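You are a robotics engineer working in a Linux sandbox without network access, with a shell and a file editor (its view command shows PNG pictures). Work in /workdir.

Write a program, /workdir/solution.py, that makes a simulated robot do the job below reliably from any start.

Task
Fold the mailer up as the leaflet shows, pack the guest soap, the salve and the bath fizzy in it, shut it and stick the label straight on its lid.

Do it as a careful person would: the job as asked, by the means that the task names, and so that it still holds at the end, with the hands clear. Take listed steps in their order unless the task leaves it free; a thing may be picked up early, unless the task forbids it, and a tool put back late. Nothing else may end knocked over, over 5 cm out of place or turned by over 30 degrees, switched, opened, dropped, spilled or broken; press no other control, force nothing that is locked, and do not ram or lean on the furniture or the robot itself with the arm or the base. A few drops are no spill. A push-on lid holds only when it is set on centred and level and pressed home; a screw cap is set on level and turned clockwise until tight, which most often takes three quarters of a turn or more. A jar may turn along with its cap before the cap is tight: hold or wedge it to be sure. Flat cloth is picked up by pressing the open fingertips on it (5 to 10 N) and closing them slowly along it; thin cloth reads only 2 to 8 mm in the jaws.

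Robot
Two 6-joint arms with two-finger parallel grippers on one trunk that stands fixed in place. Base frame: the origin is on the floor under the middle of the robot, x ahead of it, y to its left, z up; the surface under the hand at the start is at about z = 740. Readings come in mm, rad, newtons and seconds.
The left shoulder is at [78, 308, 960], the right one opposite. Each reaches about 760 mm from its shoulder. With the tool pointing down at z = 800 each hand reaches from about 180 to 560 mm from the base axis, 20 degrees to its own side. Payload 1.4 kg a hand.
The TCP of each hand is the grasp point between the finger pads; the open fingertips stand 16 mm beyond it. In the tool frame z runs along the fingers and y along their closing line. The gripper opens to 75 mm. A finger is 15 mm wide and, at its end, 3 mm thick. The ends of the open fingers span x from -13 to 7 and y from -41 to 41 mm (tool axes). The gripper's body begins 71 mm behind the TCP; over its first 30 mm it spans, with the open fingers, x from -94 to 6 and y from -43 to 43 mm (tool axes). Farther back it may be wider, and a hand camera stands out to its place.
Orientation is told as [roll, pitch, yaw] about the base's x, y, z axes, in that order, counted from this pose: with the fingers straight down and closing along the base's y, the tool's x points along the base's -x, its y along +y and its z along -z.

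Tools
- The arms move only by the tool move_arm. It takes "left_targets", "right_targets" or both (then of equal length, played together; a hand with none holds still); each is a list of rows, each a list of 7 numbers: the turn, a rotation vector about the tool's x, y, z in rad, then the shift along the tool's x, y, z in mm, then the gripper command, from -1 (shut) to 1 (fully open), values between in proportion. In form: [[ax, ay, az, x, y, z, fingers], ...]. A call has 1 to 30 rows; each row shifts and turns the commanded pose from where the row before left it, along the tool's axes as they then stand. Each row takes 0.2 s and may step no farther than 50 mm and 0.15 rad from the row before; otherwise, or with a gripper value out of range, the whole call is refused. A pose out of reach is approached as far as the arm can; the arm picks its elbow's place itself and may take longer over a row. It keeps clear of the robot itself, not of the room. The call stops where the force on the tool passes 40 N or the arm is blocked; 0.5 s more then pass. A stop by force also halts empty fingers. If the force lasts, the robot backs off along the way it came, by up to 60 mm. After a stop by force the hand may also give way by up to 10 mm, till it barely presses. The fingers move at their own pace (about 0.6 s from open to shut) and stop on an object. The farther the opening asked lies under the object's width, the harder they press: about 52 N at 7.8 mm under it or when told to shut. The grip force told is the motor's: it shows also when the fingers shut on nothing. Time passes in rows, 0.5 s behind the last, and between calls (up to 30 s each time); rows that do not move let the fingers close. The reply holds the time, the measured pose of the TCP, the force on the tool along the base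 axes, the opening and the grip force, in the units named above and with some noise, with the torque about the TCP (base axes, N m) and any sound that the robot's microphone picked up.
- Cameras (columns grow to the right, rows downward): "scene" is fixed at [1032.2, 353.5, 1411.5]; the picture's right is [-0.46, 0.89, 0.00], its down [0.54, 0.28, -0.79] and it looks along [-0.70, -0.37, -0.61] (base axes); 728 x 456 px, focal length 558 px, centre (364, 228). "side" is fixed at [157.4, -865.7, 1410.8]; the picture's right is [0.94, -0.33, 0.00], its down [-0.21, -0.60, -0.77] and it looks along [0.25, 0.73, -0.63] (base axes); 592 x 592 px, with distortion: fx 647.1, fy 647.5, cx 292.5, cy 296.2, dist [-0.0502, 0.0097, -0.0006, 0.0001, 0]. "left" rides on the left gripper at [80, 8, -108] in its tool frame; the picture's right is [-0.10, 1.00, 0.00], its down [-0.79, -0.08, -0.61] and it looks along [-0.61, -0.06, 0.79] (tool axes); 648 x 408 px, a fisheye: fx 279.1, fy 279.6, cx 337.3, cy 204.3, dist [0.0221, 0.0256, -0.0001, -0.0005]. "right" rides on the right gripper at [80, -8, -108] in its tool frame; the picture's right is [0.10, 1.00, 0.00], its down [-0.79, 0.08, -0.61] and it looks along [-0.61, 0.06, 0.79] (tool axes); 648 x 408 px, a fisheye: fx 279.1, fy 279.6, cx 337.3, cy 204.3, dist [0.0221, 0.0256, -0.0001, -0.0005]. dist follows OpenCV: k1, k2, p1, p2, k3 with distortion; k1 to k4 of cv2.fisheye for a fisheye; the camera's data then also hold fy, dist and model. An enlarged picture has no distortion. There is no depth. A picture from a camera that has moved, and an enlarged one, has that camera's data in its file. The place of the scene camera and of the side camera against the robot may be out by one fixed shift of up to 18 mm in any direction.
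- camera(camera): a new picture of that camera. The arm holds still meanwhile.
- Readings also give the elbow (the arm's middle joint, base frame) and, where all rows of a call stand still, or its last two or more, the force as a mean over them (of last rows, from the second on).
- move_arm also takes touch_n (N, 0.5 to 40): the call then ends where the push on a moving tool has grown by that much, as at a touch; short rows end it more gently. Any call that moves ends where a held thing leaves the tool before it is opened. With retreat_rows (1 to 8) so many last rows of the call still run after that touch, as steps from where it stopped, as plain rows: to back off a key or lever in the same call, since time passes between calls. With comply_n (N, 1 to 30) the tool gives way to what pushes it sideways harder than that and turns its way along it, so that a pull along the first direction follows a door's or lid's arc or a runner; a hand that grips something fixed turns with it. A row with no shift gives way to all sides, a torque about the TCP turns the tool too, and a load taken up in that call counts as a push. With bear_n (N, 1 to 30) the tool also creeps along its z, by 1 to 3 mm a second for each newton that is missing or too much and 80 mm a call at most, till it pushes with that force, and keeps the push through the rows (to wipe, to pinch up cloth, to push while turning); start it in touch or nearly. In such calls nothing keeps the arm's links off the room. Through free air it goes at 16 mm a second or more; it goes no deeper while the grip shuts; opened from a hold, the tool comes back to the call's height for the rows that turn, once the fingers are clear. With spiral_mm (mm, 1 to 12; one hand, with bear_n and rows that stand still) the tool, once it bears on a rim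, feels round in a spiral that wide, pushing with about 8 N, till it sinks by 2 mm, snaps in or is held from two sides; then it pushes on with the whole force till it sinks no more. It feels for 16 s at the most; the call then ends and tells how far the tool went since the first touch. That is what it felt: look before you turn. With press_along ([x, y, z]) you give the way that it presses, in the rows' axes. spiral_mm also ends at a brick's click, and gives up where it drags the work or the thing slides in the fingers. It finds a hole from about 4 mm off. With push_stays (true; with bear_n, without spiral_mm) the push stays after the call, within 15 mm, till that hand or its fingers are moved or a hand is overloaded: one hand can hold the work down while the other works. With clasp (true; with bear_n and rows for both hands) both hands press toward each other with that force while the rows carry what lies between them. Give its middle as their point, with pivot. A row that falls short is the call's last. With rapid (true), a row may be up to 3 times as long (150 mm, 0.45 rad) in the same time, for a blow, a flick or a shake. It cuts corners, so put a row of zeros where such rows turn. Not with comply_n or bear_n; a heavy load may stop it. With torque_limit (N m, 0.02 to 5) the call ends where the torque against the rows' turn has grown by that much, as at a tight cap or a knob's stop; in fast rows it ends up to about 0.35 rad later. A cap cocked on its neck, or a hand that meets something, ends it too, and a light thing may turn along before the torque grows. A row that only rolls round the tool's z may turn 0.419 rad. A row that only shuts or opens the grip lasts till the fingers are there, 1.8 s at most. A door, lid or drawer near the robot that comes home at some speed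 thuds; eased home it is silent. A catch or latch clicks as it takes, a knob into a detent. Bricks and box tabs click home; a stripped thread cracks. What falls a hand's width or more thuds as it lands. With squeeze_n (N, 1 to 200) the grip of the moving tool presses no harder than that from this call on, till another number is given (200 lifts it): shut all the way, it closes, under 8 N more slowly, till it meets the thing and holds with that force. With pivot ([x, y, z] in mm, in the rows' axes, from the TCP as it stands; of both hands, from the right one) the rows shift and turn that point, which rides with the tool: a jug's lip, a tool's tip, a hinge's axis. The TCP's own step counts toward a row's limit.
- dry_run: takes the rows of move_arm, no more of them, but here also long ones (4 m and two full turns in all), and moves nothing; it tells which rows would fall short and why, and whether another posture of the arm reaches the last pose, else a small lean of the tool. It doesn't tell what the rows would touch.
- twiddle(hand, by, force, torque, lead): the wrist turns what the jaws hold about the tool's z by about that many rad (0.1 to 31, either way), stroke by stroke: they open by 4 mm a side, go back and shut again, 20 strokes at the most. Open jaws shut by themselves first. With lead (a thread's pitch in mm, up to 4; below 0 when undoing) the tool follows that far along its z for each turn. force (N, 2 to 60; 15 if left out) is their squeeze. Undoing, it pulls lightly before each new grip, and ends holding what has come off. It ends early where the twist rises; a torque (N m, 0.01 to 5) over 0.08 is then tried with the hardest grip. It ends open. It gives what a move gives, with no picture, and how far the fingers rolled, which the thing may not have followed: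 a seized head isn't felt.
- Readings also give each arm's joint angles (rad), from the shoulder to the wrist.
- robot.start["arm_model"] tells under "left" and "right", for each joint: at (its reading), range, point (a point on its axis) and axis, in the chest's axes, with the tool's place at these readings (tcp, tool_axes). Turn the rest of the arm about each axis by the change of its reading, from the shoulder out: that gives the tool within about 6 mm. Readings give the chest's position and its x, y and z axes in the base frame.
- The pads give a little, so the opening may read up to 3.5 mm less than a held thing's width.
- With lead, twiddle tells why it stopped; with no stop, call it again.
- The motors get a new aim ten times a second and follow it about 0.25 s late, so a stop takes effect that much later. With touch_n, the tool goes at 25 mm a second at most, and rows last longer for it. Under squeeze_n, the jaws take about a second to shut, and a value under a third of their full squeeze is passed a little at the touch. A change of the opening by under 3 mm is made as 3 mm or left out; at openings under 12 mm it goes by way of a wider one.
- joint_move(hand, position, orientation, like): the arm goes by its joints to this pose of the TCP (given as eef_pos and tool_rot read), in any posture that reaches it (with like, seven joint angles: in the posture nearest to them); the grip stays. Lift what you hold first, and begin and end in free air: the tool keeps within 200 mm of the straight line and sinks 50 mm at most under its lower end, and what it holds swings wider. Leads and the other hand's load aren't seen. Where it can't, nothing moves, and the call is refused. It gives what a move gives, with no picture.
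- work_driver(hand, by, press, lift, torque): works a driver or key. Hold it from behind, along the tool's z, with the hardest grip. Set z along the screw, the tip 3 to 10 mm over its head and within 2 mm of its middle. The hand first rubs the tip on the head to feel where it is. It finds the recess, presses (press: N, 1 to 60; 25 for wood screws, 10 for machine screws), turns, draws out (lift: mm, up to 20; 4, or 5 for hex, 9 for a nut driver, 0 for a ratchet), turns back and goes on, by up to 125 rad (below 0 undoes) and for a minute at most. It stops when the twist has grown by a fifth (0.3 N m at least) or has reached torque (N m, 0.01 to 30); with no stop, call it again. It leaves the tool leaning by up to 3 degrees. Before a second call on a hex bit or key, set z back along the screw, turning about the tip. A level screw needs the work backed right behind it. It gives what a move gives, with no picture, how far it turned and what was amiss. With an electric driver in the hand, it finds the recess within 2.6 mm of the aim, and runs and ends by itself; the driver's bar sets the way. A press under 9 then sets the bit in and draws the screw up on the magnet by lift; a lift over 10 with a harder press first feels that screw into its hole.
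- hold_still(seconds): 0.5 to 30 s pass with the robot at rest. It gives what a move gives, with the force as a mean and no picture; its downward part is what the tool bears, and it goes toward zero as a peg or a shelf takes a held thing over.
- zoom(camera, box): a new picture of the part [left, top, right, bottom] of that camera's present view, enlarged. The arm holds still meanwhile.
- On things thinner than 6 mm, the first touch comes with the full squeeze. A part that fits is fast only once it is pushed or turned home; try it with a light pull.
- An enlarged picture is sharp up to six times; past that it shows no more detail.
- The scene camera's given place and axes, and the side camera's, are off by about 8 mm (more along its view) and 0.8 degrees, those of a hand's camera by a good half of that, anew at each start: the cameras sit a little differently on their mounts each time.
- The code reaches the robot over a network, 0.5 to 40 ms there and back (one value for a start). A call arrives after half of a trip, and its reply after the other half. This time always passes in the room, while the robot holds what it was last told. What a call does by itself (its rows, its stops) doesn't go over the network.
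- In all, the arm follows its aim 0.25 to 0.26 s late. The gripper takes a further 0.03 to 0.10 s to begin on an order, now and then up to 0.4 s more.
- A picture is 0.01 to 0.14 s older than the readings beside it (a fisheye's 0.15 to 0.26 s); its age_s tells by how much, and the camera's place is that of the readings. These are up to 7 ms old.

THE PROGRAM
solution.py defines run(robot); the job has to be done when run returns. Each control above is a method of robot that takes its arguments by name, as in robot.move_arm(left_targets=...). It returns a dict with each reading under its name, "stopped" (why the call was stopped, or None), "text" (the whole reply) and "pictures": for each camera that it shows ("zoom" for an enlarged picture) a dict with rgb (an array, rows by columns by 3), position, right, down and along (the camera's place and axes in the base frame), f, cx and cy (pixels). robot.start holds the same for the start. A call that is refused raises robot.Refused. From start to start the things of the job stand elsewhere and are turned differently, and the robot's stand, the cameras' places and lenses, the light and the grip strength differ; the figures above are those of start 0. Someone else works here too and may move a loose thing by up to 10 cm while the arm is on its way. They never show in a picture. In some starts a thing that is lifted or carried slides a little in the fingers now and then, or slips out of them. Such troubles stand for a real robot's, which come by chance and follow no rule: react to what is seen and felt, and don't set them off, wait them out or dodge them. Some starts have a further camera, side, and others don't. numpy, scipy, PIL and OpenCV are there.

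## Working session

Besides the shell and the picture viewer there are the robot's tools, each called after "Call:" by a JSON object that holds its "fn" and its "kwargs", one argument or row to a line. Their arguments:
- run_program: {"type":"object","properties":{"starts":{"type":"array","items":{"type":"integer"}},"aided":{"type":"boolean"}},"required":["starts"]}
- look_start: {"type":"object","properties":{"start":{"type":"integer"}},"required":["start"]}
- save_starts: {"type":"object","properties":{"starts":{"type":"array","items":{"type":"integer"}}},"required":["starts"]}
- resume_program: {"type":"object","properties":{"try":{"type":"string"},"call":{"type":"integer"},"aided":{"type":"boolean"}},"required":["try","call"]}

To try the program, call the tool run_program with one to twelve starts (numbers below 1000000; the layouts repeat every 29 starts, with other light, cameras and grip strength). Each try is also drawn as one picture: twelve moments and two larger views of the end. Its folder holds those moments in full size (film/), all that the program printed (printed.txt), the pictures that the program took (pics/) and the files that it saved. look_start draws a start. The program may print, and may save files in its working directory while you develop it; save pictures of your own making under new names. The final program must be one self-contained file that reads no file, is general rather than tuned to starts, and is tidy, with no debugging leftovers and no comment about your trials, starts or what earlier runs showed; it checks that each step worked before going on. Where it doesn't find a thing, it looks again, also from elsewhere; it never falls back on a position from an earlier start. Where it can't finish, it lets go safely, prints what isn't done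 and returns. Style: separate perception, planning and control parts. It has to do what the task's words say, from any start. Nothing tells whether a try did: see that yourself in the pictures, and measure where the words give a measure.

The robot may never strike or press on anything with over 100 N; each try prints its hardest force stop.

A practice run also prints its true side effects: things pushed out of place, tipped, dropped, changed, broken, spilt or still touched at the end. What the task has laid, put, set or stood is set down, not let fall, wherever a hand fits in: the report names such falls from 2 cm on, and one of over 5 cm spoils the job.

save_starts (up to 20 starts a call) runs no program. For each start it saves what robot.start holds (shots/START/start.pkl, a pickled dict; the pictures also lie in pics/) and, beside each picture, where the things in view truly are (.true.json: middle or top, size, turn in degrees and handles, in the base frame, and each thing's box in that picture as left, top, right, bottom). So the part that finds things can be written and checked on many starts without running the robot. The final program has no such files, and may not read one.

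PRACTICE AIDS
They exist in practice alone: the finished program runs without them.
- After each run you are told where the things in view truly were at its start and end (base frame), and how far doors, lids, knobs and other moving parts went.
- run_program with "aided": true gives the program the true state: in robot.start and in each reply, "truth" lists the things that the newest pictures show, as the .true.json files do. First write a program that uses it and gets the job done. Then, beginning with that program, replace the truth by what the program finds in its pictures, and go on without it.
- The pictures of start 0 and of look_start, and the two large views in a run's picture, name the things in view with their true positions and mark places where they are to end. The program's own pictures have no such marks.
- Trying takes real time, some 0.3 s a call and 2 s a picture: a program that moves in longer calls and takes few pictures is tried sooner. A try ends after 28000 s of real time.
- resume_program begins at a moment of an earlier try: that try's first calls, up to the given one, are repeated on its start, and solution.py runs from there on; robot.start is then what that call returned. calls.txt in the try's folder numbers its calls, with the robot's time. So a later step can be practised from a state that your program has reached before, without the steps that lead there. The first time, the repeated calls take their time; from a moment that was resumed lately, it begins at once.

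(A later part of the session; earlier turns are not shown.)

```bash
cd /workdir; ./lg.sh 113 49 shut_lid stick_label | cut -c1-140; echo; ./lg.sh 113 52 stick_label | head -20 | cut -c1-140; echo; ./lg.sh 113 57 stick_label | head -18 | cut -c1-140; echo; ls runs/113_start83/pics | head -12 | tr '\n' ' '; ./lg.sh 113 83 | grep -av "\] head pan" | head -30 | cut -c1-140; grep -al "head pan" runs/*/log.txt | tr '\n' ' '
```

```text
===== shut_lid call 509
#516   observe roll_tuck_in right 385,-9,-89 moved 5,1,1   trim 1,3,2
#517 roll_tuck_in R(36,52,137) F(2,-5,4) g32.1 | lf=88 tuck=146 | off 0,0,1
    held_off 2.3
#519 release_flap L(-90,-22,116) F(2,3,-5) g20.0 | tuck=143 | off 0,0,1
INJECTED lid
#521 swing_lid_down R(34,-23,69) F(3,0,4) g31.6 | tuck=136 lid=71 back=91 
#522 held L(-321,-89,224) F(0,-3,-3) g0.0 R(34,-23,68) F(2,0,5) g31.6 
#523 swing_lid_down R(35,-45,160) F(0,1,-4) g50.0 | tuck=85 lid=41 | off -1,11,2
#524 swing_lid_down R(35,-45,219) F(0,1,-4) g50.0 | off -1,11,2
===== press_lid_home call 525
#530   observe press_lid_home None 396,-8,-87 moved 0,11,2 lid=98(41)  
#531 press_lid_home R(32,-43,58) F(-1,0,24) g0.0 | tuck=104 lid=57 | off 0,12,3
#532 held L(-325,-87,224) F(1,-4,-3) g0.0 R(32,-43,58) F(0,1,24) g0.0 | off 0,12,3
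#533 press_lid_home R(29,-39,168) F(0,0,-2) g0.0 | tuck=85 lid=36 | off 0,12,3
#538   observe press_lid_home None 408,-6,-84 moved -2,11,3 lid=95(36) ERR -2.3,-0.6,0.7 
===== stick_label call 540

===== stick_label call 555
    find_label {'label': '390,-413,-86'}
    find_label {'label': '390,-414,-85'}
    plan_label ((17.96457076226131), (54, -10, 0), (36, -10, 0))
    plan_label ((17.96457076226131), (54, -10, 0), (30, -10, 0))
    plan_label (22.0, (30, 20, 180), (36, 20, 180))
    sight_thing -1.9,-0.7,0.2
   !![569] stopped in row 7 (right hand): the force on the tool passed its limit at 58 N (the readings are from after the stop); 
MISHAP stick_label an arm was held up (stopped in row 7 (right hand): the force on the tool passed its limit at 58 N (the readings are from 
#569 at L(-314,-102,218) F(0,-3,0) g0.0 R(406,-1,88) F(-2,-2,3) g0.3 
#575 let_go L(-313,-80,292) F(-2,-4,-4) g0.0 
#576 let_go R(400,-33,157) F(-1,1,-3) g0.3 
----- stick_label again
    find_label {}
    find_label {}
    find_label {}
    find_label {'label': '718,-356,-17'}
    plan_label ((-38.98330079360578), (24, -30, 0), (48, -30, 0))
    plan_label ((-39.11928047659724), (24, -30, 180), (24, -30, 180))
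    plan_label ((-38.98330079360578), (24, -30, 0), (48, -30, 0))

===== stick_label call 559
    find_label {'label': '440,-452,-92'}
    find_label {'label': '441,-451,-93'}
    plan_label (22.0, (42, 0, 0), (36, 0, 0))
    plan_label (22.0, (42, 0, 0), (30, 0, 0))
    plan_label (22.0, (24, 20, 180), (36, 20, 180))
    sight_thing 1.5,-0.7,-2.1
#572 peel_label R(446,36,163) F(1,2,-3) g0.0 | off -2,1,0
#578   observe fetch_label right 382,-7,-91 moved 1,0,0  ERR 2.5,-1.6,0.2 
#584   observe fetch_label left 382,-7,-91 moved 0,0,0  ERR 2.6,-1.7,0.2 trim -4,-2,7
    fit loose label None
    find_label {'label': '440,-452,-93'}
    find_label {'label': '441,-450,-93'}
    plan_label (22.0, (42, 0, 0), (36, 0, 0))
    plan_label (22.0, (42, 0, 0), (30, 0, 0))
    plan_label (22.0, (24, 20, 180), (36, 20, 180))
    sight_thing 1.0,-0.9,-2.0
#600 peel_label R(445,36,163) F(2,4,0) g0.0 | off -3,2,0

000_left.json 000_left.png 000_right.json 000_right.png 000_scene.json 000_scene.png 000_side.json 000_side.png 003_scene.json 003_scene.png 005_right.json 005_right.png     calibrate (18, '219,-126,-94') 8.5s
    find_leaflet 600,-95,-102
    find_table_edge 162
===== explore call 74
    find_goods {'bath fizzy': '462,205,0', 'guest soap': '464,326,166', 'salve': '410,269,0'}
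    find_goods {'bath fizzy': '463,207,0', 'guest soap': '462,329,-13', 'salve': '412,271,0'}
    find_label {'label': '324,-529,-110'}
    find_label {'label': '321,-530,-110'}
===== place_blank call 93
    plan_place flat 219,-126,-94 (-8) -> 230,-32,-70 (24) 3.9s
#100 place_blank L(-197,-1,14) F(2,1,0) g0.0 R(194,-1,12) F(0,-1,2) g0.0 
#101 place_blank L(-259,-54,3) F(5,4,2) g0.0 R(110,78,-6) F(1,-2,2) g0.0 | off -64,10,17
#103 place_blank L(-259,-54,8) F(1,2,-2) g0.0 R(110,79,-1) F(1,0,-4) g0.0 | off -64,10,17
   !![104] left hand out of reach, approached as far as the arm can: row 2 (row 2: the arm would meet the robot's body; short by 6.0 mm and 
   !![106] left hand out of reach, approached as far as the arm can: row 1 (row 1: the arm would meet the robot's body; short by 23.0 mm and
MISHAP place_blank an arm was held up (out of reach)
#106 at L(-259,-55,40) F(0,1,-3) g0.0 R(109,78,55) F(1,2,-3) g0.0 | off -64,10,17
#113 let_go R(105,93,131) F(2,0,-2) g0.0 | off -64,10,17
   !![114] left hand out of reach, approached as far as the arm can: row 1 (row 1: the arm would meet the robot's body; short by 3.0 mm and 
   !![116] left hand out of reach, approached as far as the arm can: row 1 (row 1: the arm would meet the robot's body; short by 3.0 mm and 
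   !![118] left hand out of reach, approached as far as the arm can: row 1 (row 1: the arm would meet the robot's body; short by 3.0 mm and 
   !![120] left hand out of reach, approached as far as the arm can: row 1 (row 1: the arm would meet the robot's body; short by 21.0 mm and
#133   observe  None 232,-62,-76 moved -65,9,18    3.9s
----- place_blank again
    plan_place flat 232,-62,-76 (14) -> 228,-32,-70 (24) 3.9s
#140 place_blank L(-120,86,12) F(0,0,2) g0.0 R(195,0,11) F(0,-1,2) g0.0 | off 1,1,-1
#141 place_blank L(-163,78,-1) F(5,3,7) g0.0 R(151,44,-2) F(1,-3,2) g0.0 | off -17,16,8
#143 place_blank L(-162,78,6) F(1,1,-4) g0.0 R(152,45,4) F(1,-2,-2) g0.0 | off -17,17,9
#144 place_blank L(-162,77,79) F(1,1,-3) g0.0 R(152,44,77) F(1,0,-4) g0.0 | off -17,17,9
#149   observe place_blank None 244,-41,-67 moved -18,16,9   
runs/113_start83/log.txt 
```

```bash
cd /workdir && for f in runs/113_start83/pics/000_s*.json runs/113_start54/pics/000_s*.json; do echo $f; cut -c1-330 $f; echo; done; grep -a "head pan" runs/113_start83/log.txt | sed 's/.*head pan/head pan/' | cut -c1-40 | sort | uniq -c; ./lg.sh 113 83 raise_walls | grep -av "\] head pan" | head -64 | cut -c1-130; python tmp/mm.py 2 520 runs/113_start83/pics/000_scene.png runs/113_start83/pics/000_side.png
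```

```text
runs/113_start83/pics/000_scene.json
{"position": [18.1, -17.0, 1453.6], "right": [-0.2569, -0.9664, 0.0], "down": [-0.9008, 0.2394, -0.3624], "along": [0.3502, -0.0931, -0.932], "f": 286.6, "cx": 364.0, "cy": 228.0, "age_s": 0.031}

runs/113_start83/pics/000_side.json
{"position": [589.1, -1179.3, 2154.4], "right": [0.9572, 0.2894, 0.0], "down": [0.2214, -0.7324, -0.6438], "along": [-0.1863, 0.6163, -0.7652], "f": 749.2, "cx": 292.5, "cy": 296.2, "fy": 749.7, "dist": [-0.0502, 0.0097, -0.0006, 0.0001, 0], "model": "radial", "age_s": 0.051}

runs/113_start54/pics/000_scene.json
{"position": [984.4, 195.9, 1424.7], "right": [-0.3367, 0.9416, 0.0], "down": [0.6642, 0.2375, -0.7088], "along": [-0.6675, -0.2386, -0.7054], "f": 598.9, "cx": 364.0, "cy": 228.0, "age_s": 0.127}

runs/113_start54/pics/000_side.json
{"position": [6.7, -240.8, 1782.5], "right": [0.2624, -0.965, 0.0], "down": [-0.9118, -0.2479, -0.3273], "along": [0.3158, 0.0859, -0.9449], "f": 462.6, "cx": 292.5, "cy": 296.2, "fy": 462.9, "dist": [-0.0502, 0.0097, -0.0006, 0.0001, 0], "model": "radial", "age_s": 0.128}

    349 head pan, tilt: [-0.26, 1.201]
===== raise_walls call 239
    plan_place walls 244,-40,-67 (-67) -> 385,-66,-103 (22) 3.8s
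    plan_heave ['0,65,8', '90,40,8', '51,25,8', '26,45,8']
#248 take_flap R(108,170,0) F(6,3,4) g40.6 | off 0,2,0
#249 take_flap R(97,170,33) F(5,-4,-1) g40.4 | rf=42 | off 0,2,0
#250 held L(-37,172,-1) F(-6,-2,8) g0.0 R(97,170,34) F(5,0,-2) g40.4 | off 0,2,0
#251 take_flap R(95,174,25) F(1,-1,5) g2.1 | rf=63 
   !![255] left hand out of reach, approached as far as the arm can: row 6 (row 6: the arm would meet the robot's body; short by 8
   !![257] left hand out of reach, approached as far as the arm can: row 1 (row 1: the arm would meet the robot's body; short by 2
MISHAP raise_walls an arm was held up (out of reach)
#257 at L(-12,10,14) F(-1,0,1) g0.0 R(95,174,25) F(1,0,4) g2.1 
#263 let_go R(118,197,90) F(-1,-10,-1) g26.1 | rf=36 | off -5,8,3
   !![264] left hand out of reach, approached as far as the arm can: row 4 (row 4: the arm would meet the robot's body; short by 1
   !![266] left hand out of reach, approached as far as the arm can: row 1 (row 1: the arm would meet the robot's body; short by 3
#274   observe  None 247,-33,-64 moved -6,7,3 front=0(1) back=0(0) rf=36  
----- raise_walls again
    plan_place walls 247,-33,-64 (-72) -> 385,-66,-103 (22) 4.0s
    plan_heave ['0,57,4', '86,40,4', '49,25,4', '24,45,4']
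#283 take_flap R(99,169,0) F(3,0,1) g40.1 | rf=28 
#284 take_flap R(86,170,33) F(1,0,-4) g40.1 | rf=59 
#285 held L(-36,171,-2) F(-2,2,12) g0.0 R(86,170,33) F(2,1,-4) g40.1 
#286 take_flap R(99,176,26) F(2,-9,5) g2.1 | rf=56 | off 2,2,0
#291 heave R(108,52,113) F(1,2,0) g2.1 | rf=42 back=78 lid=4 | off 3,-1,-1
#292 held L(-16,-8,1) F(0,-1,13) g0.0 R(108,51,113) F(0,2,-1) g2.1 | off 3,-1,-1
#293 heave R(109,130,95) F(-3,-3,0) g2.1 | rf=27 back=53 lid=-3 | off 2,2,0
#296 carry R(109,131,96) F(0,-3,0) g2.1 | lid=-1 | off 2,2,0
#297 carry R(107,128,99) F(0,2,-4) g2.1 | rf=24 lid=1 back=46 | off -6,-5,-1 z6 tilt3
    plan_heave ['49,50,4', '82,24,4', '47,25,4', '22,45,4']
#299 catch_wall R(102,161,77) F(1,-7,1) g2.1 | rf=40 back=38 lo=2 | off -4,3,-3 z23 tilt13
#304   observe catch_wall left 385,-61,-106 moved -5,-2,-3 pitch=12(13) roll=-4 back=38(38) ERR -0.5,-4.8,-0.0 
#305 catch_wall L(-68,-80,22) F(1,0,1) g43.7 | off 1,5,0 z23 tilt13
#306 catch_wall L(-72,-76,38) F(3,3,-2) g5.5 R(108,134,93) F(1,3,-1) g2.1 | rf=24 front=45 lid=2 | off -5,1,-1 z11 tilt8
    plan_second_heave ((56, 24, 22), (116, -7, 22), (76, -13, 22))
#308 set_back_wall R(92,121,105) F(1,3,-3) g51.1 | rf=45 back=46 | off -4,1,-1 z12 tilt8
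#313   observe set_back_wall None 384,-57,-107 moved -4,-2,0 pitch=6(8) roll=-2 back=44(46) rf=48(45) ERR -0.2,-3.4,0.7 
    plan_second_heave (((49.195915935945095), 24, 22), (116, -7, 22), (76, -13, 22))
#314 set_back_wall R(108,133,97) F(0,5,0) g2.1 | rf=23 front=47 lid=1 back=55 | off 2,1,0 z12 tilt7
#316 set_back_wall R(106,5,114) F(6,0,5) g2.1 | rf=-5 front=50 | off -7,-2,1 z8 tilt6
#317 held L(-72,-80,34) F(0,2,0) g5.3 R(106,5,113) F(5,-3,3) g2.1 | off -7,-2,1 z8 tilt6
#318 set_back_wall R(109,91,115) F(-2,-6,0) g2.1 | rf=-14 lid=3 | off 3,-3,-1 z11 tilt6
#319 held L(-66,-79,35) F(0,0,-2) g5.4 R(108,91,116) F(-1,-6,1) g2.1 | off 3,-3,-1 z11 tilt6
#320 set_back_wall R(150,88,136) F(-3,-6,1) g50.3 | rf=3 | off 3,-3,-2 z9 tilt6
#325   observe set_back_wall None 377,-58,-107 moved 3,-6,-1 pitch=5(6) roll=-2 back=60(62) rf=4(3) ERR -0.1,-2.9,0.8 
#326 set_front_wall L(-68,-47,41) F(0,-3,1) g5.3 | front=90 back=60 | off 2,10,0 z8 tilt5
#327 held L(-68,-46,41) F(1,-1,4) g5.2 R(146,86,137) F(-3,-5,1) g50.3 | off 2,9,0 z8 tilt5
#328 set_front_wall L(-69,-81,33) F(1,2,0) g2.5 | front=59 lid=1 | off 0,-11,-2 z5 tilt4
#329 leave_front_wall L(-75,-99,71) F(2,5,-2) g43.8 | front=51 | off 1,-10,-2
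#334   observe raise_walls left 374,-59,-107 moved 1,-11,-1 front=51(51) back=59(58)  
===== fold_right_ears call 335
#342 take_front_wall L(-57,-72,36) F(-2,-3,3) g2.5 | front=65 lo=0 | off 5,4,-1
#344 take_front_wall L(-58,-46,45) F(-1,-5,3) g2.5 | front=96 back=58 | off 7,5,-1 z3 tilt2
    plan_place first ear 374,-59,-107 (-16) -> 384,-80,-91 (28) 4.1s
#345 move_by_front_wall L(-58,-46,45) F(-1,-5,1) g2.5 | off 7,5,-1 z3 tilt2
#346 carry L(-58,-46,45) F(-2,-5,2) g2.5 | off 7,5,-1 z3 tilt2
#347 carry L(-58,-47,43) F(3,4,-1) g2.5 | front=97 | off 6,4,-2 z1 tilt1
#348 move_by_front_wall L(-59,-55,41) F(1,3,6) g2.5 | front=88 | off 6,4,-2
#354   observe turn_ear_in right 386,-85,-92 moved 5,2,-1 back=59(56)  trim -4,3,-2
#355 turn_ear_in R(68,-27,33) F(-2,5,0) g0.0 | rfe=144 | off 0,3,0
#356 held L(-62,-58,41) F(0,1,6) g2.5 R(68,-27,33) F(-2,5,0) g0.0 | off 0,3,0
#357 turn_ear_in R(165,-29,133) F(0,2,-2) g0.0 | rfe=84 | off 0,3,0
    plan_place ears 386,-85,-92 (-43) -> 382,-122,-101 (25) 8.2s
#358 move_by_front_wall L(-57,-45,46) F(-5,-6,7) g2.6 | front=92 | off 7,10,-1 z4 tilt3
#359 carry L(-57,-44,46) F(-3,-5,6) g2.6 | off 7,10,-1 z4 tilt3
#360 carry L(-57,-42,46) F(-4,-4,4) g2.6 | off 6,14,0 z3 tilt3
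```

View /workdir/tmp/m.png

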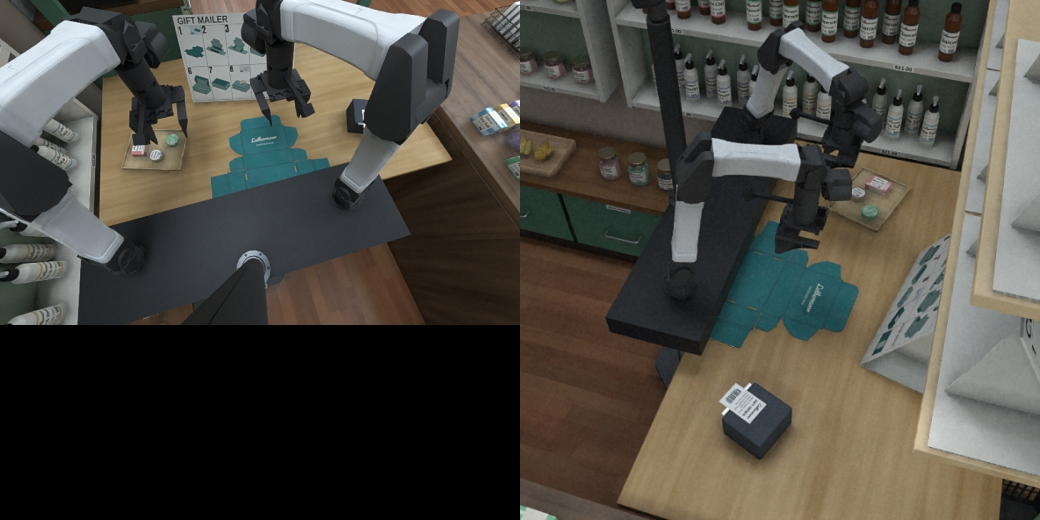

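```bash
cd /workdir && ./lg.sh 113 83 fold_right_ears | grep -av "\] head pan" | sed -n 18,38p | cut -c1-130; sed -n 94,176p src/20_arm.py; cat > tmp/v9.py <<'E'
from vw import *
import glob
R=[]
for f in sorted(glob.glob('runs/1[01]*_start*/ck_explore.pkl')):
    try: j=ck(f)
    except Exception as e: continue
    t=place_of(inverse(j.gauge)@j.box); R.append([int(f.split('start')[1].split('/')[0])%29,t[0],*(place_of(j.box)-t),j.room.misread['left'][0],j.room.misread['right'][0],j.room.misread['left'][2],j.room.misread['right'][2]])
R=np.array(R); np.set_printoptions(suppress=True,linewidth=200)
print('n layout truex dx dy dyaw misLx misRx misLz misRz')
for l in sorted(set(R[:,0]),key=lambda l:R[R[:,0]==l,1].mean())[:9]: print((R[:,0]==l).sum(),R[R[:,0]==l].mean(0).round())
print(R[R[:,1]>300].mean(0).round(1),R[R[:,1]>300].std(0).round(1))
E
./py tmp/v9.py
```

```text
#367   observe turn_ear_in right 389,-128,-101 moved 5,9,0 back=58(58)  trim -7,0,1
#368 turn_ear_in R(70,55,45) F(2,-4,3) g0.0 | rbe=129 back=53 | off 1,1,-1
#369 held L(-62,-59,41) F(2,3,4) g2.5 R(70,55,45) F(1,-4,3) g0.0 
#370 turn_ear_in R(170,35,142) F(-2,1,-4) g0.0 | rbe=75 | off 1,1,-1
#376   observe press_ears right 389,-128,-101 moved 0,0,0 back=52(52) lid=0  trim -2,-6,4
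#377 press_ears R(71,35,76) F(3,4,-3) g24.0 | off 2,1,-1
#378 press_ears R(79,0,39) F(-1,-2,7) g23.9 | off 2,1,0
#383   observe press_ears None 389,-128,-101 moved 0,0,0 back=52(53)  
#384 press_ears R(71,36,74) F(2,2,-2) g24.0 
#385 press_ears R(71,41,76) F(1,0,3) g24.0 
#386 press_ears R(78,0,39) F(2,2,3) g23.9 
#391   observe press_ears None 389,-128,-101 moved 0,0,0 back=52(53)  
#392 press_ears R(71,39,74) F(1,-1,-3) g24.0 | off 2,1,0
#393 press_ears R(72,45,75) F(1,0,3) g24.0 | off 2,1,0
#394 press_ears R(79,2,38) F(-1,-1,7) g23.9 | off 2,1,0
#399   observe press_ears None 389,-128,-101 moved 0,0,0 back=52(53)  
#400 press_ears R(72,45,73) F(-1,-1,-2) g24.0 | off 2,1,0
#401 press_ears R(72,49,74) F(1,0,2) g24.0 | off 2,1,0
#402 press_ears R(79,2,38) F(0,-1,4) g24.0 | off 2,1,0
#407   observe press_ears None 389,-128,-101 moved 0,0,0 back=52(53)  
#408 press_ears R(71,49,70) F(1,0,-3) g24.0 | off 2,1,0
class ArmModel:
    """Joint offsets, sag and play of one arm, and how its base and its camera really sit."""

    SPREAD = np.r_[0.5, 1, 1, 4, 3, 3,                  # joint offsets, degrees
                   0.01, 0.1, 0.15, 0.5, 0.3, 0.01,     # sag, degrees per N m
                   0.01, 0.01, 0.01, 0.25, 0.25, 0.01,  # play, degrees
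                   15, 10, 5, 0.4, 0.6, 0.4,            # shift of the hand (mm) and tilt of the base (degrees)
                   3, 4, 6, 0.5, 0.5, 0.5]              # camera, mm and degrees
    LONGEST_SHIFT = 0.15                                # rad; the shift fades where it would take more of a joint

    def __init__(self, hand, mount):
        self.hand = hand
        self.mount = mount
        self.errors = np.zeros(len(self.SPREAD))
        self.trim = np.zeros(6), np.zeros(3)

    def tip_at(self, angles, torques):
        offset, sag, play, base, _ = self.errors.reshape(5, 6)
        tip, points, directions = arm_chain(angles)
        jacobian = np.c_[np.cross(directions, tip[:3, 3] - points), directions].T
        shift = np.linalg.solve(jacobian + 1e-6 * np.eye(6), np.r_[base[:3], 0, 0, 0])
        shift /= max(1, np.abs(shift).max() / self.LONGEST_SHIFT)
        tip = arm_chain(angles + shift + np.radians(offset + sag * torques + play * np.tanh(torques / 0.1)))[0]
        tilt = rotation(np.radians(base[3:]))
        return as_right(self.hand, pose(SHOULDER - tilt @ SHOULDER, tilt) @ tip)

    def camera_on(self, tip):
        slip = self.errors[-6:]
        return tip @ self.mount @ pose(slip[:3], rotation(np.radians(slip[3:])))

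    def trim_at(self, angles):
        there, shift = self.trim
        return shift * np.exp(-np.sum(((angles - there) * JOINT_LEVER / 250) ** 2))

    def correct(self, read, shift):
        """The hand was seen this far from where it was thought to be; that holds for like postures, too."""
        angles = joint_angles(self.hand, read)
        self.trim = angles, self.trim_at(angles) + shift

    def true_pose(self, read):
        angles = joint_angles(self.hand, read)
        nominal = as_right(self.hand, arm_chain(angles)[0])
        return pose(self.trim_at(angles)) @ read @ inverse(nominal) @ self.tip_at(angles, gravity_torques(angles))

    def read_pose(self, true):
        read = true
        for _ in range(4):
            read = read @ inverse(self.true_pose(read)) @ true
        return read

    def misread(self, tip):
        """How far from its true place the hand's body is read."""
        return apply(self.read_pose(tip), -TIP_FROM_WRIST / 2) - apply(tip, -TIP_FROM_WRIST / 2)


def calibrate(models, sightings, tip_rays, blank):
    """Fit the arm models to (hand, read pose, camera pose in the box frame) triples; returns the blank's frame."""
    postures = [joint_angles(hand, read) for hand, read, _ in sightings]
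    torques = [gravity_torques(angles) for angles in postures]

    def adopt(x):
        for hand, share in zip(HANDS, x[3:].reshape(2, -1)):
            models[hand].errors = share * ArmModel.SPREAD

    def misfit(x):
        adopt(x)
        box, rows, drift = on_table(*x[:3]), [], np.zeros(2)
        for (hand, read, seen), angles, torque in zip(sightings, postures, torques):
            tip = models[hand].tip_at(angles, torque)
            drift += (tip - read)[:2, 3] / len(sightings)
            gap = inverse(box @ seen) @ models[hand].camera_on(tip)
            rows += [apply(gap, (0, 0, 150)) - (0, 0, 150), 150 * rotation_vector(gap[:3, :3])]
        rows += [300 * (unit(apply(inverse(models[hand].camera_on(np.eye(4))), TIP_CORNER)) - ray)
                 for hand, ray in tip_rays.items()]
        return np.r_[np.ravel(rows) / 0.4, x[3:], drift / 3]

    best = np.r_[place_of(blank), np.zeros(2 * len(ArmModel.SPREAD))]
    for loss in ("soft_l1", "cauchy"):
        best = least_squares(misfit, best, loss=loss, f_scale=2, max_nfev=25, ftol=1e-4).x
    adopt(best)
    return on_table(*best[:3])


n layout truex dx dy dyaw misLx misRx misLz misRz
3 [ 25. 202.   9.   1.   0. -14. -22.   9.  15.]
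3 [ 17. 214.  -8.  -5.   0.  -2.   7.   9.   3.]
4 [  6. 226.  -0.  -1.  -0.  -1.   1.   3.   1.]
2 [ 26. 247.  -1.  -4.  -0.  -0.  -1.   4.   2.]
3 [  9. 259.   1.  -1.   0.   1.   1.   1.   0.]
3 [ 11. 260.  -2.   0.  -0.   0.  -4.   4.   6.]
3 [  8. 267.  -1.  -3.  -0.   1.   8.   1.  -4.]
6 [ 10. 268.  -0.  -3.  -0.  -2.   3.   4.  -0.]
2 [ 21. 272.  -1.   1.   1.   2.  -2.   2.   5.]
[ 10.6 396.1  -1.4  -0.6   0.2   0.8   0.3   2.3   2.2] [ 8.2 46.7  3.6  3.3  0.5  4.8  7.7  2.6  4.2]
```

```bash
cd /workdir && cat > tmp/v10.py <<'E'
import glob,re,numpy as np
T={};E=[]
for f in sorted(glob.glob('runs/1[01]*_start*/log.txt')):
    s=open(f,errors='ignore').read(); l=int(f.split('start')[1].split('/')[0])%29
    if 'calibrate' not in s: continue
    n=len(re.findall(r'observe \w+ (?:left|right)',s)); t=[np.linalg.norm(eval(x)) for x in re.findall(r'trim (\S+)',s)]
    if n>8: T.setdefault(l,[]).append(round(float(np.sqrt(np.sum(np.square(t))/n)),1))
    m=re.findall(r'rbe=(\d+)',s)
    if len(m)>1 and int(m[0])>100: E.append([int(m[0]),int(m[1])])
print({l:T[l] for l in sorted(T)}); print(np.percentile(E,[0,5,50,95,100],axis=0).T)
E
./py tmp/v10.py; sed -n 100,107p exp/dev.py; grep -n "def locate_camera" -A32 src/30_view.py
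```

```text
{0: [1.0, 3.9, 1.3], 1: [2.3, 0.8, 1.8], 2: [1.5, 1.9, 2.1], 3: [1.7, 0.8, 1.3, 0.7], 4: [1.5, 1.0], 5: [1.4, 1.7, 1.8, 1.7], 6: [1.9, 0.8, 1.4, 1.3], 7: [0.8, 1.3, 0.0, 5.1, 1.3, 1.3], 8: [1.2, 0.7], 9: [2.2, 1.8, 1.5], 10: [1.6, 0.0, 1.9, 0.9, 1.0, 1.1], 11: [2.0, 1.2, 1.8], 12: [1.7, 2.2, 0.0], 13: [1.5, 1.5, 1.6], 14: [2.2, 2.0, 1.3, 1.6], 15: [2.2, 2.0, 0.0, 0.9, 1.5], 16: [2.4, 2.1, 2.8], 17: [0.8, 1.5, 1.5], 18: [1.6, 1.8, 1.4], 19: [1.5, 1.5, 0.7, 1.7], 20: [1.8, 1.8], 21: [1.5, 2.3], 22: [2.1, 1.7], 23: [1.3, 2.3], 24: [1.2, 2.1], 25: [4.8, 1.4, 5.9], 26: [1.4, 1.3], 27: [1.7, 1.4], 28: [1.1, 2.0, 2.7]}
[[129. 132. 136. 139. 141.]
 [ 70.  76.  79.  81.  82.]]
def observe(job,hand=None,*names):
    OBS[1]=(job.rig.robot.n,hand,names); was=job.box; t=time.process_time(); tip=job.rig.tip(hand or 'left')
    _observe(job,hand,*names)
    OBS[1]=None; B,A=true_state(job,SEEN[0].values()) if 'gauge' in job.__dict__ else (None,{})
    e=np.zeros(3) if B is None else place_of(inverse(B)@job.box); dt=(job.rig.tip(hand or 'left')-tip)[:3,3]@job.box[:3,:3]
    say(f'#{job.rig.robot.n}   observe',where(),hand,fmt(place_of(job.box)),'moved',fmt(place_of(inverse(was)@job.box)),' '.join(f'{abbr(n)}={job.angles.get(n,0):.0f}'+(f'({A[n]:.0f})' if n in A else '') for n in names),
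        'ERR '+fmt(e,1) if abs(e).max()>2.2 else '','trim '+fmt(dt) if abs(dt).max()>2.5 else '',f'{time.process_time()-t:.1f}s')
Worker.observe=observe
195:def locate_camera(view, blank):
196-    """The camera's pose in the frame of the flat blank, or None if the outline does not fit."""
197-    borders, _ = teal_borders(view)
198-    if len(borders) < 200:
199-        return None
200-    rays, guess = view.local_rays(borders), inverse(blank) @ view.pose
201-    reach = np.linalg.norm(guess[:3, 3])
202-
203-    def moved(x):
204-        return pose(guess[:3, 3] + x[:3], rotation(x[3:] / reach) @ guess[:3, :3])
205-
206-    def misfit(x, stiffness):
207-        camera = moved(x)
208-        directions = rays @ camera[:3, :3].T
209-        ranges = (CARD - camera[2, 3]) / np.minimum(directions[:, 2], -0.05)
210-        distances = OUTLINE.distance(camera[:3, 3] + directions * ranges[:, None])
211-        return np.r_[distances * np.median(ranges) / ranges, stiffness * x]
212-
213-    x = np.zeros(6)
214-    for tolerance, stiffness in ((10, 1), (3, 0.3), (1, 0.03), (0.4, 0.003)):
215-        x = least_squares(misfit, x, loss="cauchy", f_scale=tolerance, args=(stiffness,),
216-                          max_nfev=30).x
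217-    fitting = np.abs(misfit(x, 0)[:-6]) < 1.2
218-    return moved(x) if fitting.sum() > 200 and fitting.mean() > 0.55 else None
219-
220-
```

```bash
cd /workdir && cat > tmp/v11.py <<'E'
from vw import *
import sys
def sight(d):
    V=[]
    with open(d+'/views.pkl','rb') as f:
        while True:
            x=pickle.load(f)
            if x['tag']!='survey': break
            if x['cam'] in HANDS and x['box'][0,3]>0: V.append(decode([x])[x['cam']])
    j=ck(d+'/ck_explore.pkl'); return j,V[-18:]
if __name__=='__main__':
  for d in sys.argv[1:]:
    j,V=sight(d); ims=[]; out=[]
    for v in V:
        s=locate_camera(v,v.box); m=j.rig.models[v.cam]; gap=inverse(j.box@s)@m.camera_on(m.true_pose(v.tips[v.cam][0]))
        out.append(f"{np.linalg.norm(apply(gap,(0,0,150))-(0,0,150)):.1f}/{np.degrees(np.linalg.norm(rotation_vector(gap[:3,:3]))):.1f}")
        v.pose=j.box@s; ims.append(wire(v,j.box,{}))
    print(d,place_of(V[0].box).round(),place_of(j.box).round(),*out)
    for h in HANDS: print(j.rig.models[h].errors.round(1).tolist())
  montage(ims[::2],3,430)
E
./py tmp/v11.py runs/113_start54 runs/112_start25 runs/113_start83
```

```text
runs/113_start54 [ 215. -140.  -96.] [ 200. -136.  -95.] 0.7/0.1 0.5/0.1 0.2/0.1 0.8/0.2 1.0/0.4 2.7/0.1 0.5/0.2 0.4/0.2 0.3/0.0 1.1/0.2 0.3/0.2 0.5/0.1 0.4/0.0 0.5/0.3 1.8/0.1 0.4/0.4 0.9/0.1 0.9/0.1
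[0.0, 0.1, 0.0, 3.6, -0.7, -1.2, -0.0, 0.0, 0.1, 0.4, -0.0, 0.0, 0.0, 0.0, 0.0, 0.1, 0.0, -0.0, 14.6, 4.2, -4.2, 0.1, -0.5, 0.0, 6.9, 5.9, -0.4, 0.4, 0.4, 0.1]
[-0.1, 0.9, 1.0, 4.1, 0.7, -2.6, -0.0, 0.0, 0.0, 0.6, -0.0, 0.0, 0.0, 0.0, 0.0, -0.0, 0.1, -0.0, 20.6, 0.5, -2.9, -0.1, -1.3, -0.1, 2.4, -6.2, 5.6, -0.0, -0.2, -0.4]
runs/112_start25 [ 235. -130.  -96.] [ 215. -127.  -95.] 0.5/0.1 0.5/0.1 0.4/0.3 0.8/0.0 1.9/0.5 1.5/0.2 1.6/0.0 0.6/0.1 0.3/0.1 4.6/0.1 2.1/0.1 2.9/0.3 0.2/0.1 2.4/0.2 0.2/0.1 0.7/0.2 0.5/0.6 0.8/0.2
[-0.3, 0.6, -0.7, 3.8, -0.7, -0.9, -0.0, 0.0, 0.1, 0.7, -0.0, 0.0, -0.0, 0.0, -0.0, -0.0, 0.1, 0.0, 24.0, -4.9, -3.2, -0.3, -0.3, -0.2, -1.0, -0.3, -11.2, -0.2, 0.0, 0.4]
[0.3, 1.0, -1.5, 7.2, 0.5, -2.5, 0.0, 0.1, -0.1, 0.6, 0.0, -0.0, 0.0, 0.0, -0.0, 0.3, 0.1, -0.0, 33.2, 6.9, -16.8, -0.1, -1.9, 0.2, 3.3, -3.3, -0.2, -0.1, 0.1, 0.2]
runs/113_start83 [ 240. -125.  -96.] [ 219. -126.  -94.] 0.7/0.2 0.4/0.1 0.2/0.3 0.5/0.1 1.8/0.4 2.3/0.1 1.2/0.1 0.4/0.1 0.6/0.3 3.0/0.2 5.6/0.3 5.9/0.1 2.3/0.1 3.0/0.3 2.4/0.2 1.9/0.2 0.9/0.2 0.7/0.3
[-0.6, 0.8, -0.5, 4.0, -0.5, -0.7, -0.0, 0.0, -0.0, 0.6, 0.0, 0.0, 0.0, 0.0, -0.0, 0.0, -0.0, 0.0, 24.1, -4.7, -4.7, -0.0, -0.4, -0.4, 5.1, 1.7, -1.6, -0.8, 0.2, 0.0]
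[0.5, 2.2, -3.8, 8.9, 0.7, -2.3, -0.0, -0.0, -0.1, 0.4, -0.0, 0.0, 0.0, 0.0, -0.0, 0.0, -0.0, 0.0, 35.9, 6.5, -23.3, -0.0, -1.7, 0.3, 1.2, -1.9, -3.8, -0.0, 0.4, -0.5]
```

View /workdir/tmp/m.png

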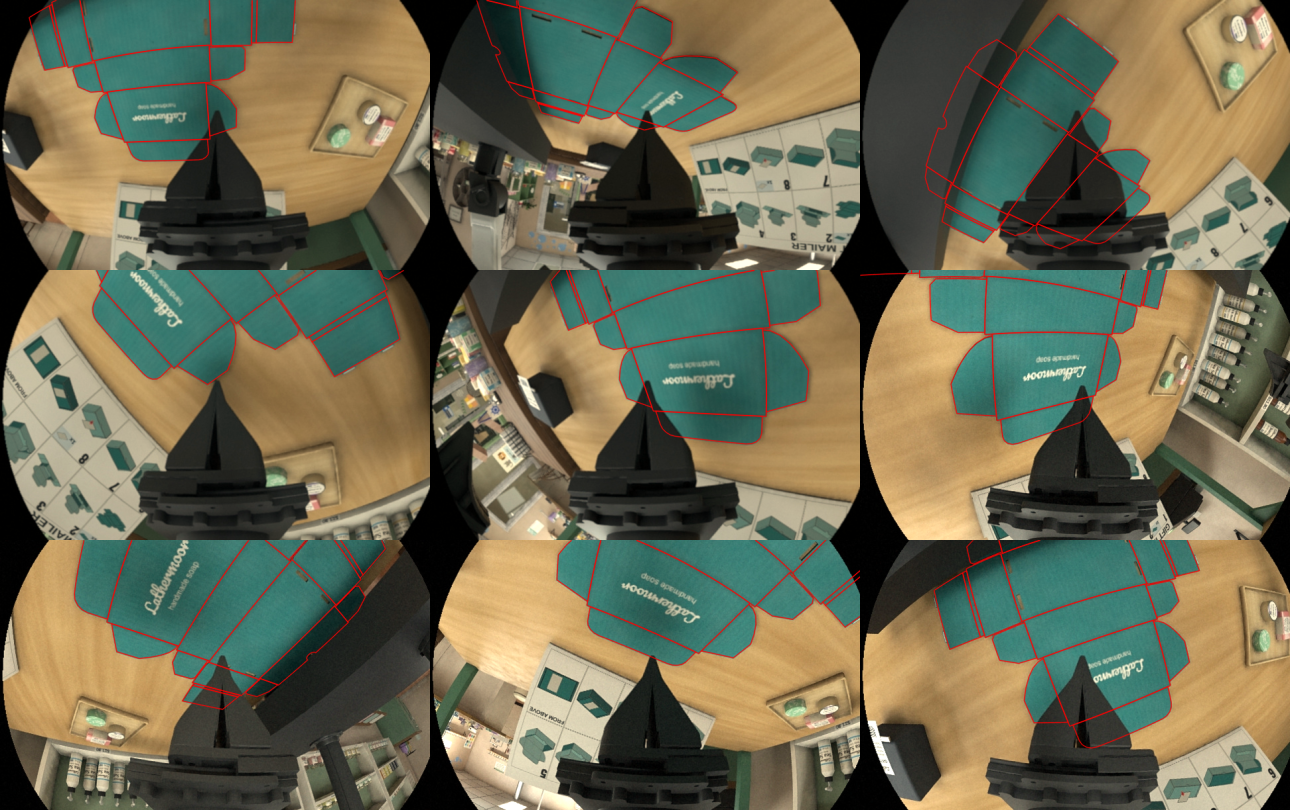

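```bash
cd /workdir && pkill -f tmp/mc.py; cat > tmp/v12.py <<'E'
from v11 import *
import glob
out={}
for d in sorted(glob.glob('runs/1[01]*_start*'))[int(sys.argv[1])::2]:
    if int(d[5:8])<109: continue
    try: j,V=sight(d)
    except Exception: continue
    S=[(v.cam,v.tips[v.cam][0],locate_camera(v,v.box)) for v in V]; S=[s for s in S if s[2] is not None]
    rays={h:fingertip_ray([v for v in V if v.cam==h],j.rig.models[h].mount) for h in HANDS}
    out[d]=dict(S=S,rays=rays,guess=V[0].box,mount={h:j.rig.models[h].mount for h in HANDS},errors={h:j.rig.models[h].errors for h in HANDS},box=j.box,true=inverse(j.gauge)@j.box)
pickle.dump(out,open(f'tmp/cal{sys.argv[1]}.pkl','wb'))
E
./py tmp/v12.py 0 & sleep 3; ./py tmp/v12.py 1; wait; cat > tmp/v13.py <<'E'
from vw import *
import sys,time
C=pickle.load(open('tmp/cal0.pkl','rb'))|pickle.load(open('tmp/cal1.pkl','rb'))
def res(M,box,S):
    return np.array([np.linalg.norm(apply(inverse(box@s)@M[h].camera_on(M[h].true_pose(r)),(0,0,150))-(0,0,150)) for h,r,s in S])
if __name__=='__main__':
  A=[]
  for d,c in C.items():
    M={h:ArmModel(h,c['mount'][h]) for h in HANDS}
    for h in HANDS: M[h].errors=c['errors'][h]
    A.append((res(M,c['box'],c['S']).mean().round(2),d[5:],(place_of(c['guess'])-place_of(c['true'])).round().tolist(),(place_of(c['box'])-place_of(c['true'])).round().tolist()))
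  A.sort(); print(len(A),A[len(A)//2][0]); print(*A[-8:],sep='\n')
E
./py tmp/v13.py; cat tmp/mc_?.txt | grep -v '{}' | cut -c1-200
```

```text
58 0.65
(np.float64(0.8), '112_start131', [-12.0, 3.0, 0.0], [4.0, 3.0, 1.0])
(np.float64(0.82), '111_start131', [-12.0, 3.0, -0.0], [4.0, 2.0, 1.0])
(np.float64(0.83), '109_start94', [19.0, -3.0, 2.0], [-1.0, -3.0, 1.0])
(np.float64(0.88), '110_start131', [-12.0, 3.0, 0.0], [4.0, 3.0, 1.0])
(np.float64(0.91), '110_start128', [11.0, -4.0, 1.0], [-3.0, 1.0, 0.0])
(np.float64(1.24), '110_start132', [-27.0, 9.0, -1.0], [-5.0, 7.0, 0.0])
(np.float64(1.26), '112_start25', [33.0, 1.0, -1.0], [13.0, 4.0, 0.0])
(np.float64(1.89), '113_start83', [38.0, 6.0, -1.0], [17.0, 5.0, 1.0])
101 {'ears': (6, 'r:feed7@26', 344, -129, -89)}
107 {'guest soap': (-3, 'pitch')}
108 {'flat': (2, 'r:J5-@15', 234, -180, -89), 'walls': (5, 'l:T6@1', 352, -202, -98), 'lid': (5, 'r:J3+@31', 385, -88, -83)}
120 {'guest soap': (-18, 'pitch')}
128 {'guest soap': (-18, 'pitch')}
132 {'heave': (-8, 'r:feed0')}
135 {'pin2': (-1, 'gap')}
137 {'ears': (5, 'r:feed7@26', 362, -134, -91)}
138 {'guest soap': (-23, 'box'), 'salve': (5, 'pitch')}
140 {'guest soap': (-83, 'box')}
143 {'flat': (4, 'r:J5-@15', 239, -122, -87)}
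144 {'guest soap': (-3, 'pitch')}
146 {'guest soap': (-8, 'pitch')}
203 {'guest soap': (-8, 'pitch')}
204 {'pin2': (1, 'gap')}
206 {'flat': (6, 'r:J5-@15', 215, -99, -80), 'pin2': (3, 'gap')}
216 {'guest soap': (-3, 'pitch')}
217 {'guest soap': (-18, 'pitch')}
221 {'guest soap': (-83, 'box')}
240 {'salve': (5, 'pitch')}
247 {'guest soap': (2, 'pitch')}
249 {'guest soap': (-42, 'l:beyo0')}
```

```bash
cd /workdir
cat > tmp/e.py <<'E'
from rep import *
rep('src/20_arm.py','for loss in ("soft_l1", "cauchy"):','for loss in ("linear", "soft_l1", "cauchy"):')
E
PYTHONPATH=. python tmp/e.py; cat > tmp/v14.py <<'E'
from v13 import *
for d in ('113_start83','112_start25','110_start132','110_start128','113_start54','111_start135','113_start57'):
    c=C['runs/'+d]; M={h:ArmModel(h,c['mount'][h]) for h in HANDS}; t=time.time()
    b=calibrate(M,c['S'],c['rays'],c['guess']); print(d,res(M,b,c['S']).mean().round(2),(place_of(b)-place_of(c['true'])).round(),[M[h].misread(grip((300,-100*SIDE[h],780),180,(-25,0))).round() for h in HANDS],round(time.time()-t))
E
./py tmp/v14.py; cat src/34_folded.py
```

```text
113_start83 0.7 [-3. -6. -0.] [array([-4., -4.,  9.]), array([-9., 19., 12.])] 3
112_start25 0.77 [-3. -7. -0.] [array([-4., -4.,  8.]), array([-9., 19., 12.])] 3
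110_start132 0.86 [-0. -1. -0.] [array([ 3.,  2., -1.]), array([ 9., -7., -6.])] 3
110_start128 0.91 [-3.  2.  0.] [array([2., 1., 0.]), array([-1.,  3.,  3.])] 3
113_start54 0.78 [-2. -5. -0.] [array([-4., -5.,  9.]), array([-9., 18., 12.])] 4
111_start135 0.77 [-2. -1. -1.] [array([-20., -20.,  16.]), array([4., 3., 2.])] 3
113_start57 0.6 [-2. -2. -1.] [array([-1., -4.,  4.]), array([-2.,  1.,  5.])] 8
class BlankEdges:
    """Points along the edges of the blank's panels, and which of them a camera can see."""

    ORIGIN = np.array([-240, -130])

    def __init__(self):
        self.map = np.full((420, 480), -1, np.int16)
        loops = [(0, slot[::int(np.sign(slot[0].prod()))][::-1]) for slot in SLOTS]
        for index, panel in enumerate(PANELS.values()):
            cv2.fillPoly(self.map, [np.round(panel.outline - self.ORIGIN).astype(np.int32)], index)
            loops.append((index, panel.outline))
        rims = [rim(loop, 0, 6) for _, loop in loops]
        steps = np.vstack([np.roll(points, -1, 0) - points for points in rims])
        self.panel = np.repeat([index for index, _ in loops], [len(points) for points in rims])
        self.points, self.along = np.vstack(rims) + steps / 2, unit(steps)

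    def seen_from(self, view, frames):
        """The panel, the place on the face that looks at the camera and the normal in the picture, for open edges."""
        eyes = np.array([apply(inverse(frame), view.pose[:3, 3]) for frame in frames])
        facing = unit(eyes[self.panel] - self.points - (0, 0, CARD / 2))[:, 2:]
        points = self.points + (facing > 0) * (0, 0, CARD)
        here, further, outside = (carried(frames[self.panel], points + shift)
                                  for shift in (0, self.along, 2.5 * np.cross(self.along, (0, 0, 1))))
        pixels = view.pixels(here)
        seen = view.shows(pixels) & (np.abs(facing[:, 0]) > 0.1)
        for index, (frame, eye) in enumerate(zip(frames, eyes)):
            rays = apply(inverse(frame), outside) - eye
            share = (CARD / 2 - eye[2]) / (rays[:, 2] + 1e-9)
            cells = np.clip(np.round((eye + share[:, None] * rays)[:, :2] - self.ORIGIN), 0, (479, 419)).astype(int)
            seen &= (self.map[cells[:, 1], cells[:, 0]] != index) | (share < 0) | ((share - 1) * np.linalg.norm(rays, axis=1) > 8)
        normals = unit(view.pixels(further) - pixels)[:, ::-1] * (-1, 1) * np.sign(facing)
        return self.panel[seen], points[seen], normals[seen]


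EDGES = BlankEdges()
CREASES = ["pitch", "roll", *list(PANELS)[1:]]
PANEL_RIMS = [rim(panel.outline, CARD / 2, 25) for panel in PANELS.values()]


def carried(frames, points):
    """Each point as its own frame carries it."""
    return np.einsum("nij,nj->ni", frames[:, :3, :3], points) + frames[:, :3, 3]


class MailerFit:
    """Fits the mailer's place and creases to pictures, starting from what is expected.

    The unknowns, among them how far each camera is out, are counted in units of their likely size.
    """

    def __init__(self, views, box, angles, loose):
        self.cameras, self.views, self.box = list(views), list(views.values()), box
        self.expected = np.array([angles.get(name, 0.0) for name in CREASES])
        self.spread = np.r_[20, 20, 8, [20 if name in loose else 0.4 for name in CREASES]]
        self.camera_spread = np.repeat([(1.5, 0.005) if name in HANDS else (0.6, 0) for name in views], 3, axis=1)
        self.x = np.zeros(self.spread.size + self.camera_spread.size)
        self.silhouette = Silhouette(self.views, ("teal", "wood"))

    def state(self, x):
        change = x[:self.spread.size] * self.spread
        return moved(self.box, *change[:3]), dict(zip(CREASES, self.expected + change[3:]))

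    def frames(self, x):
        box, angles = self.state(x)
        return box @ np.array(list(panel_frames(angles).values()))

    def body(self, x):
        return [*map(apply, self.frames(x), PANEL_RIMS)]

    def cover(self, wide):
        """Roughly: the mailer is laid over as much teal and as little wood as can be."""
        def merit(x):
            return self.silhouette.score(self.body(x @ free)) - (300 if wide else 1500) * np.abs(x).sum()

        free = np.eye(self.x.size)[np.flatnonzero(self.spread > 3)]
        starts = itertools.product((0, -3, 3) if wide else (0,), repeat=3)
        self.x = max((climb(merit, np.pad(start, (0, len(free) - 3)), np.full(len(free), 0.8), 3) for start in starts),
                     key=merit) @ free

    def fits(self):
        return self.silhouette.share(self.body(self.x)) > 0.88

    def slips(self, x):
        return x[self.spread.size:].reshape(-1, 6) * self.camera_spread

    def hand_error(self, hand, tip):
        """How far a hand's fingertips lie from where they were thought to be."""
        index = self.cameras.index(hand)
        slip = self.slips(self.x)[index]
        return slip[:3] + np.cross(slip[3:], (tip - self.views[index].pose)[:3, 3])

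    def project(self, x, edges):
        frames = self.frames(x)
        for view, slip, (panels, points, *_) in zip(self.views, self.slips(x), edges):
            rays = (carried(frames[panels], points) - view.pose[:3, 3] - slip[:3]) @ rotation(slip[3:])
            yield view.pixels(view.pose[:3, 3] + rays), np.linalg.norm(rays, axis=1) / view.focal[0]

    def sharpen(self):
        """Exactly: its edges are drawn to the nearest borders of teal that face the same way."""
        borders = [np.concatenate([teal_borders(view, 3), teal_borders(view, 7), np.full((2, 1, 2), 1e4)], 1)
                   for view in self.views]
        trees = [cKDTree(np.c_[points, 12 * normals]) for points, normals in borders]
        for tolerance in (5, 4, 3, 2, 2, 1.5, 1, 1):
            edges = [EDGES.seen_from(view, self.frames(self.x)) for view in self.views]
            targets, weights = [], []
            for (pixels, scale), (*_, normals), border, tree in zip(self.project(self.x, edges), edges, borders, trees):
                nearest, facing = border[:, tree.query(np.c_[pixels, 12 * normals])[1]]
                targets.append(nearest)
                weights.append(((facing * normals).sum(1) > 0.85)
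                               / (1 + (np.linalg.norm(nearest - pixels, axis=1) * scale / (2 * tolerance)) ** 4))

            def misfit(x):
                return np.concatenate([((pixels - target) * edge[2]).sum(1) * scale * weight / tolerance ** 0.5
                                       for (pixels, scale), target, edge, weight in zip(self.project(x, edges), targets, edges, weights)] + [x])

            now = misfit(self.x)
            slopes = np.array([misfit(self.x + step) - now for step in 0.01 * np.eye(self.x.size)]).T / 0.01
            self.x = self.x - np.linalg.lstsq(slopes, now, rcond=None)[0]
```

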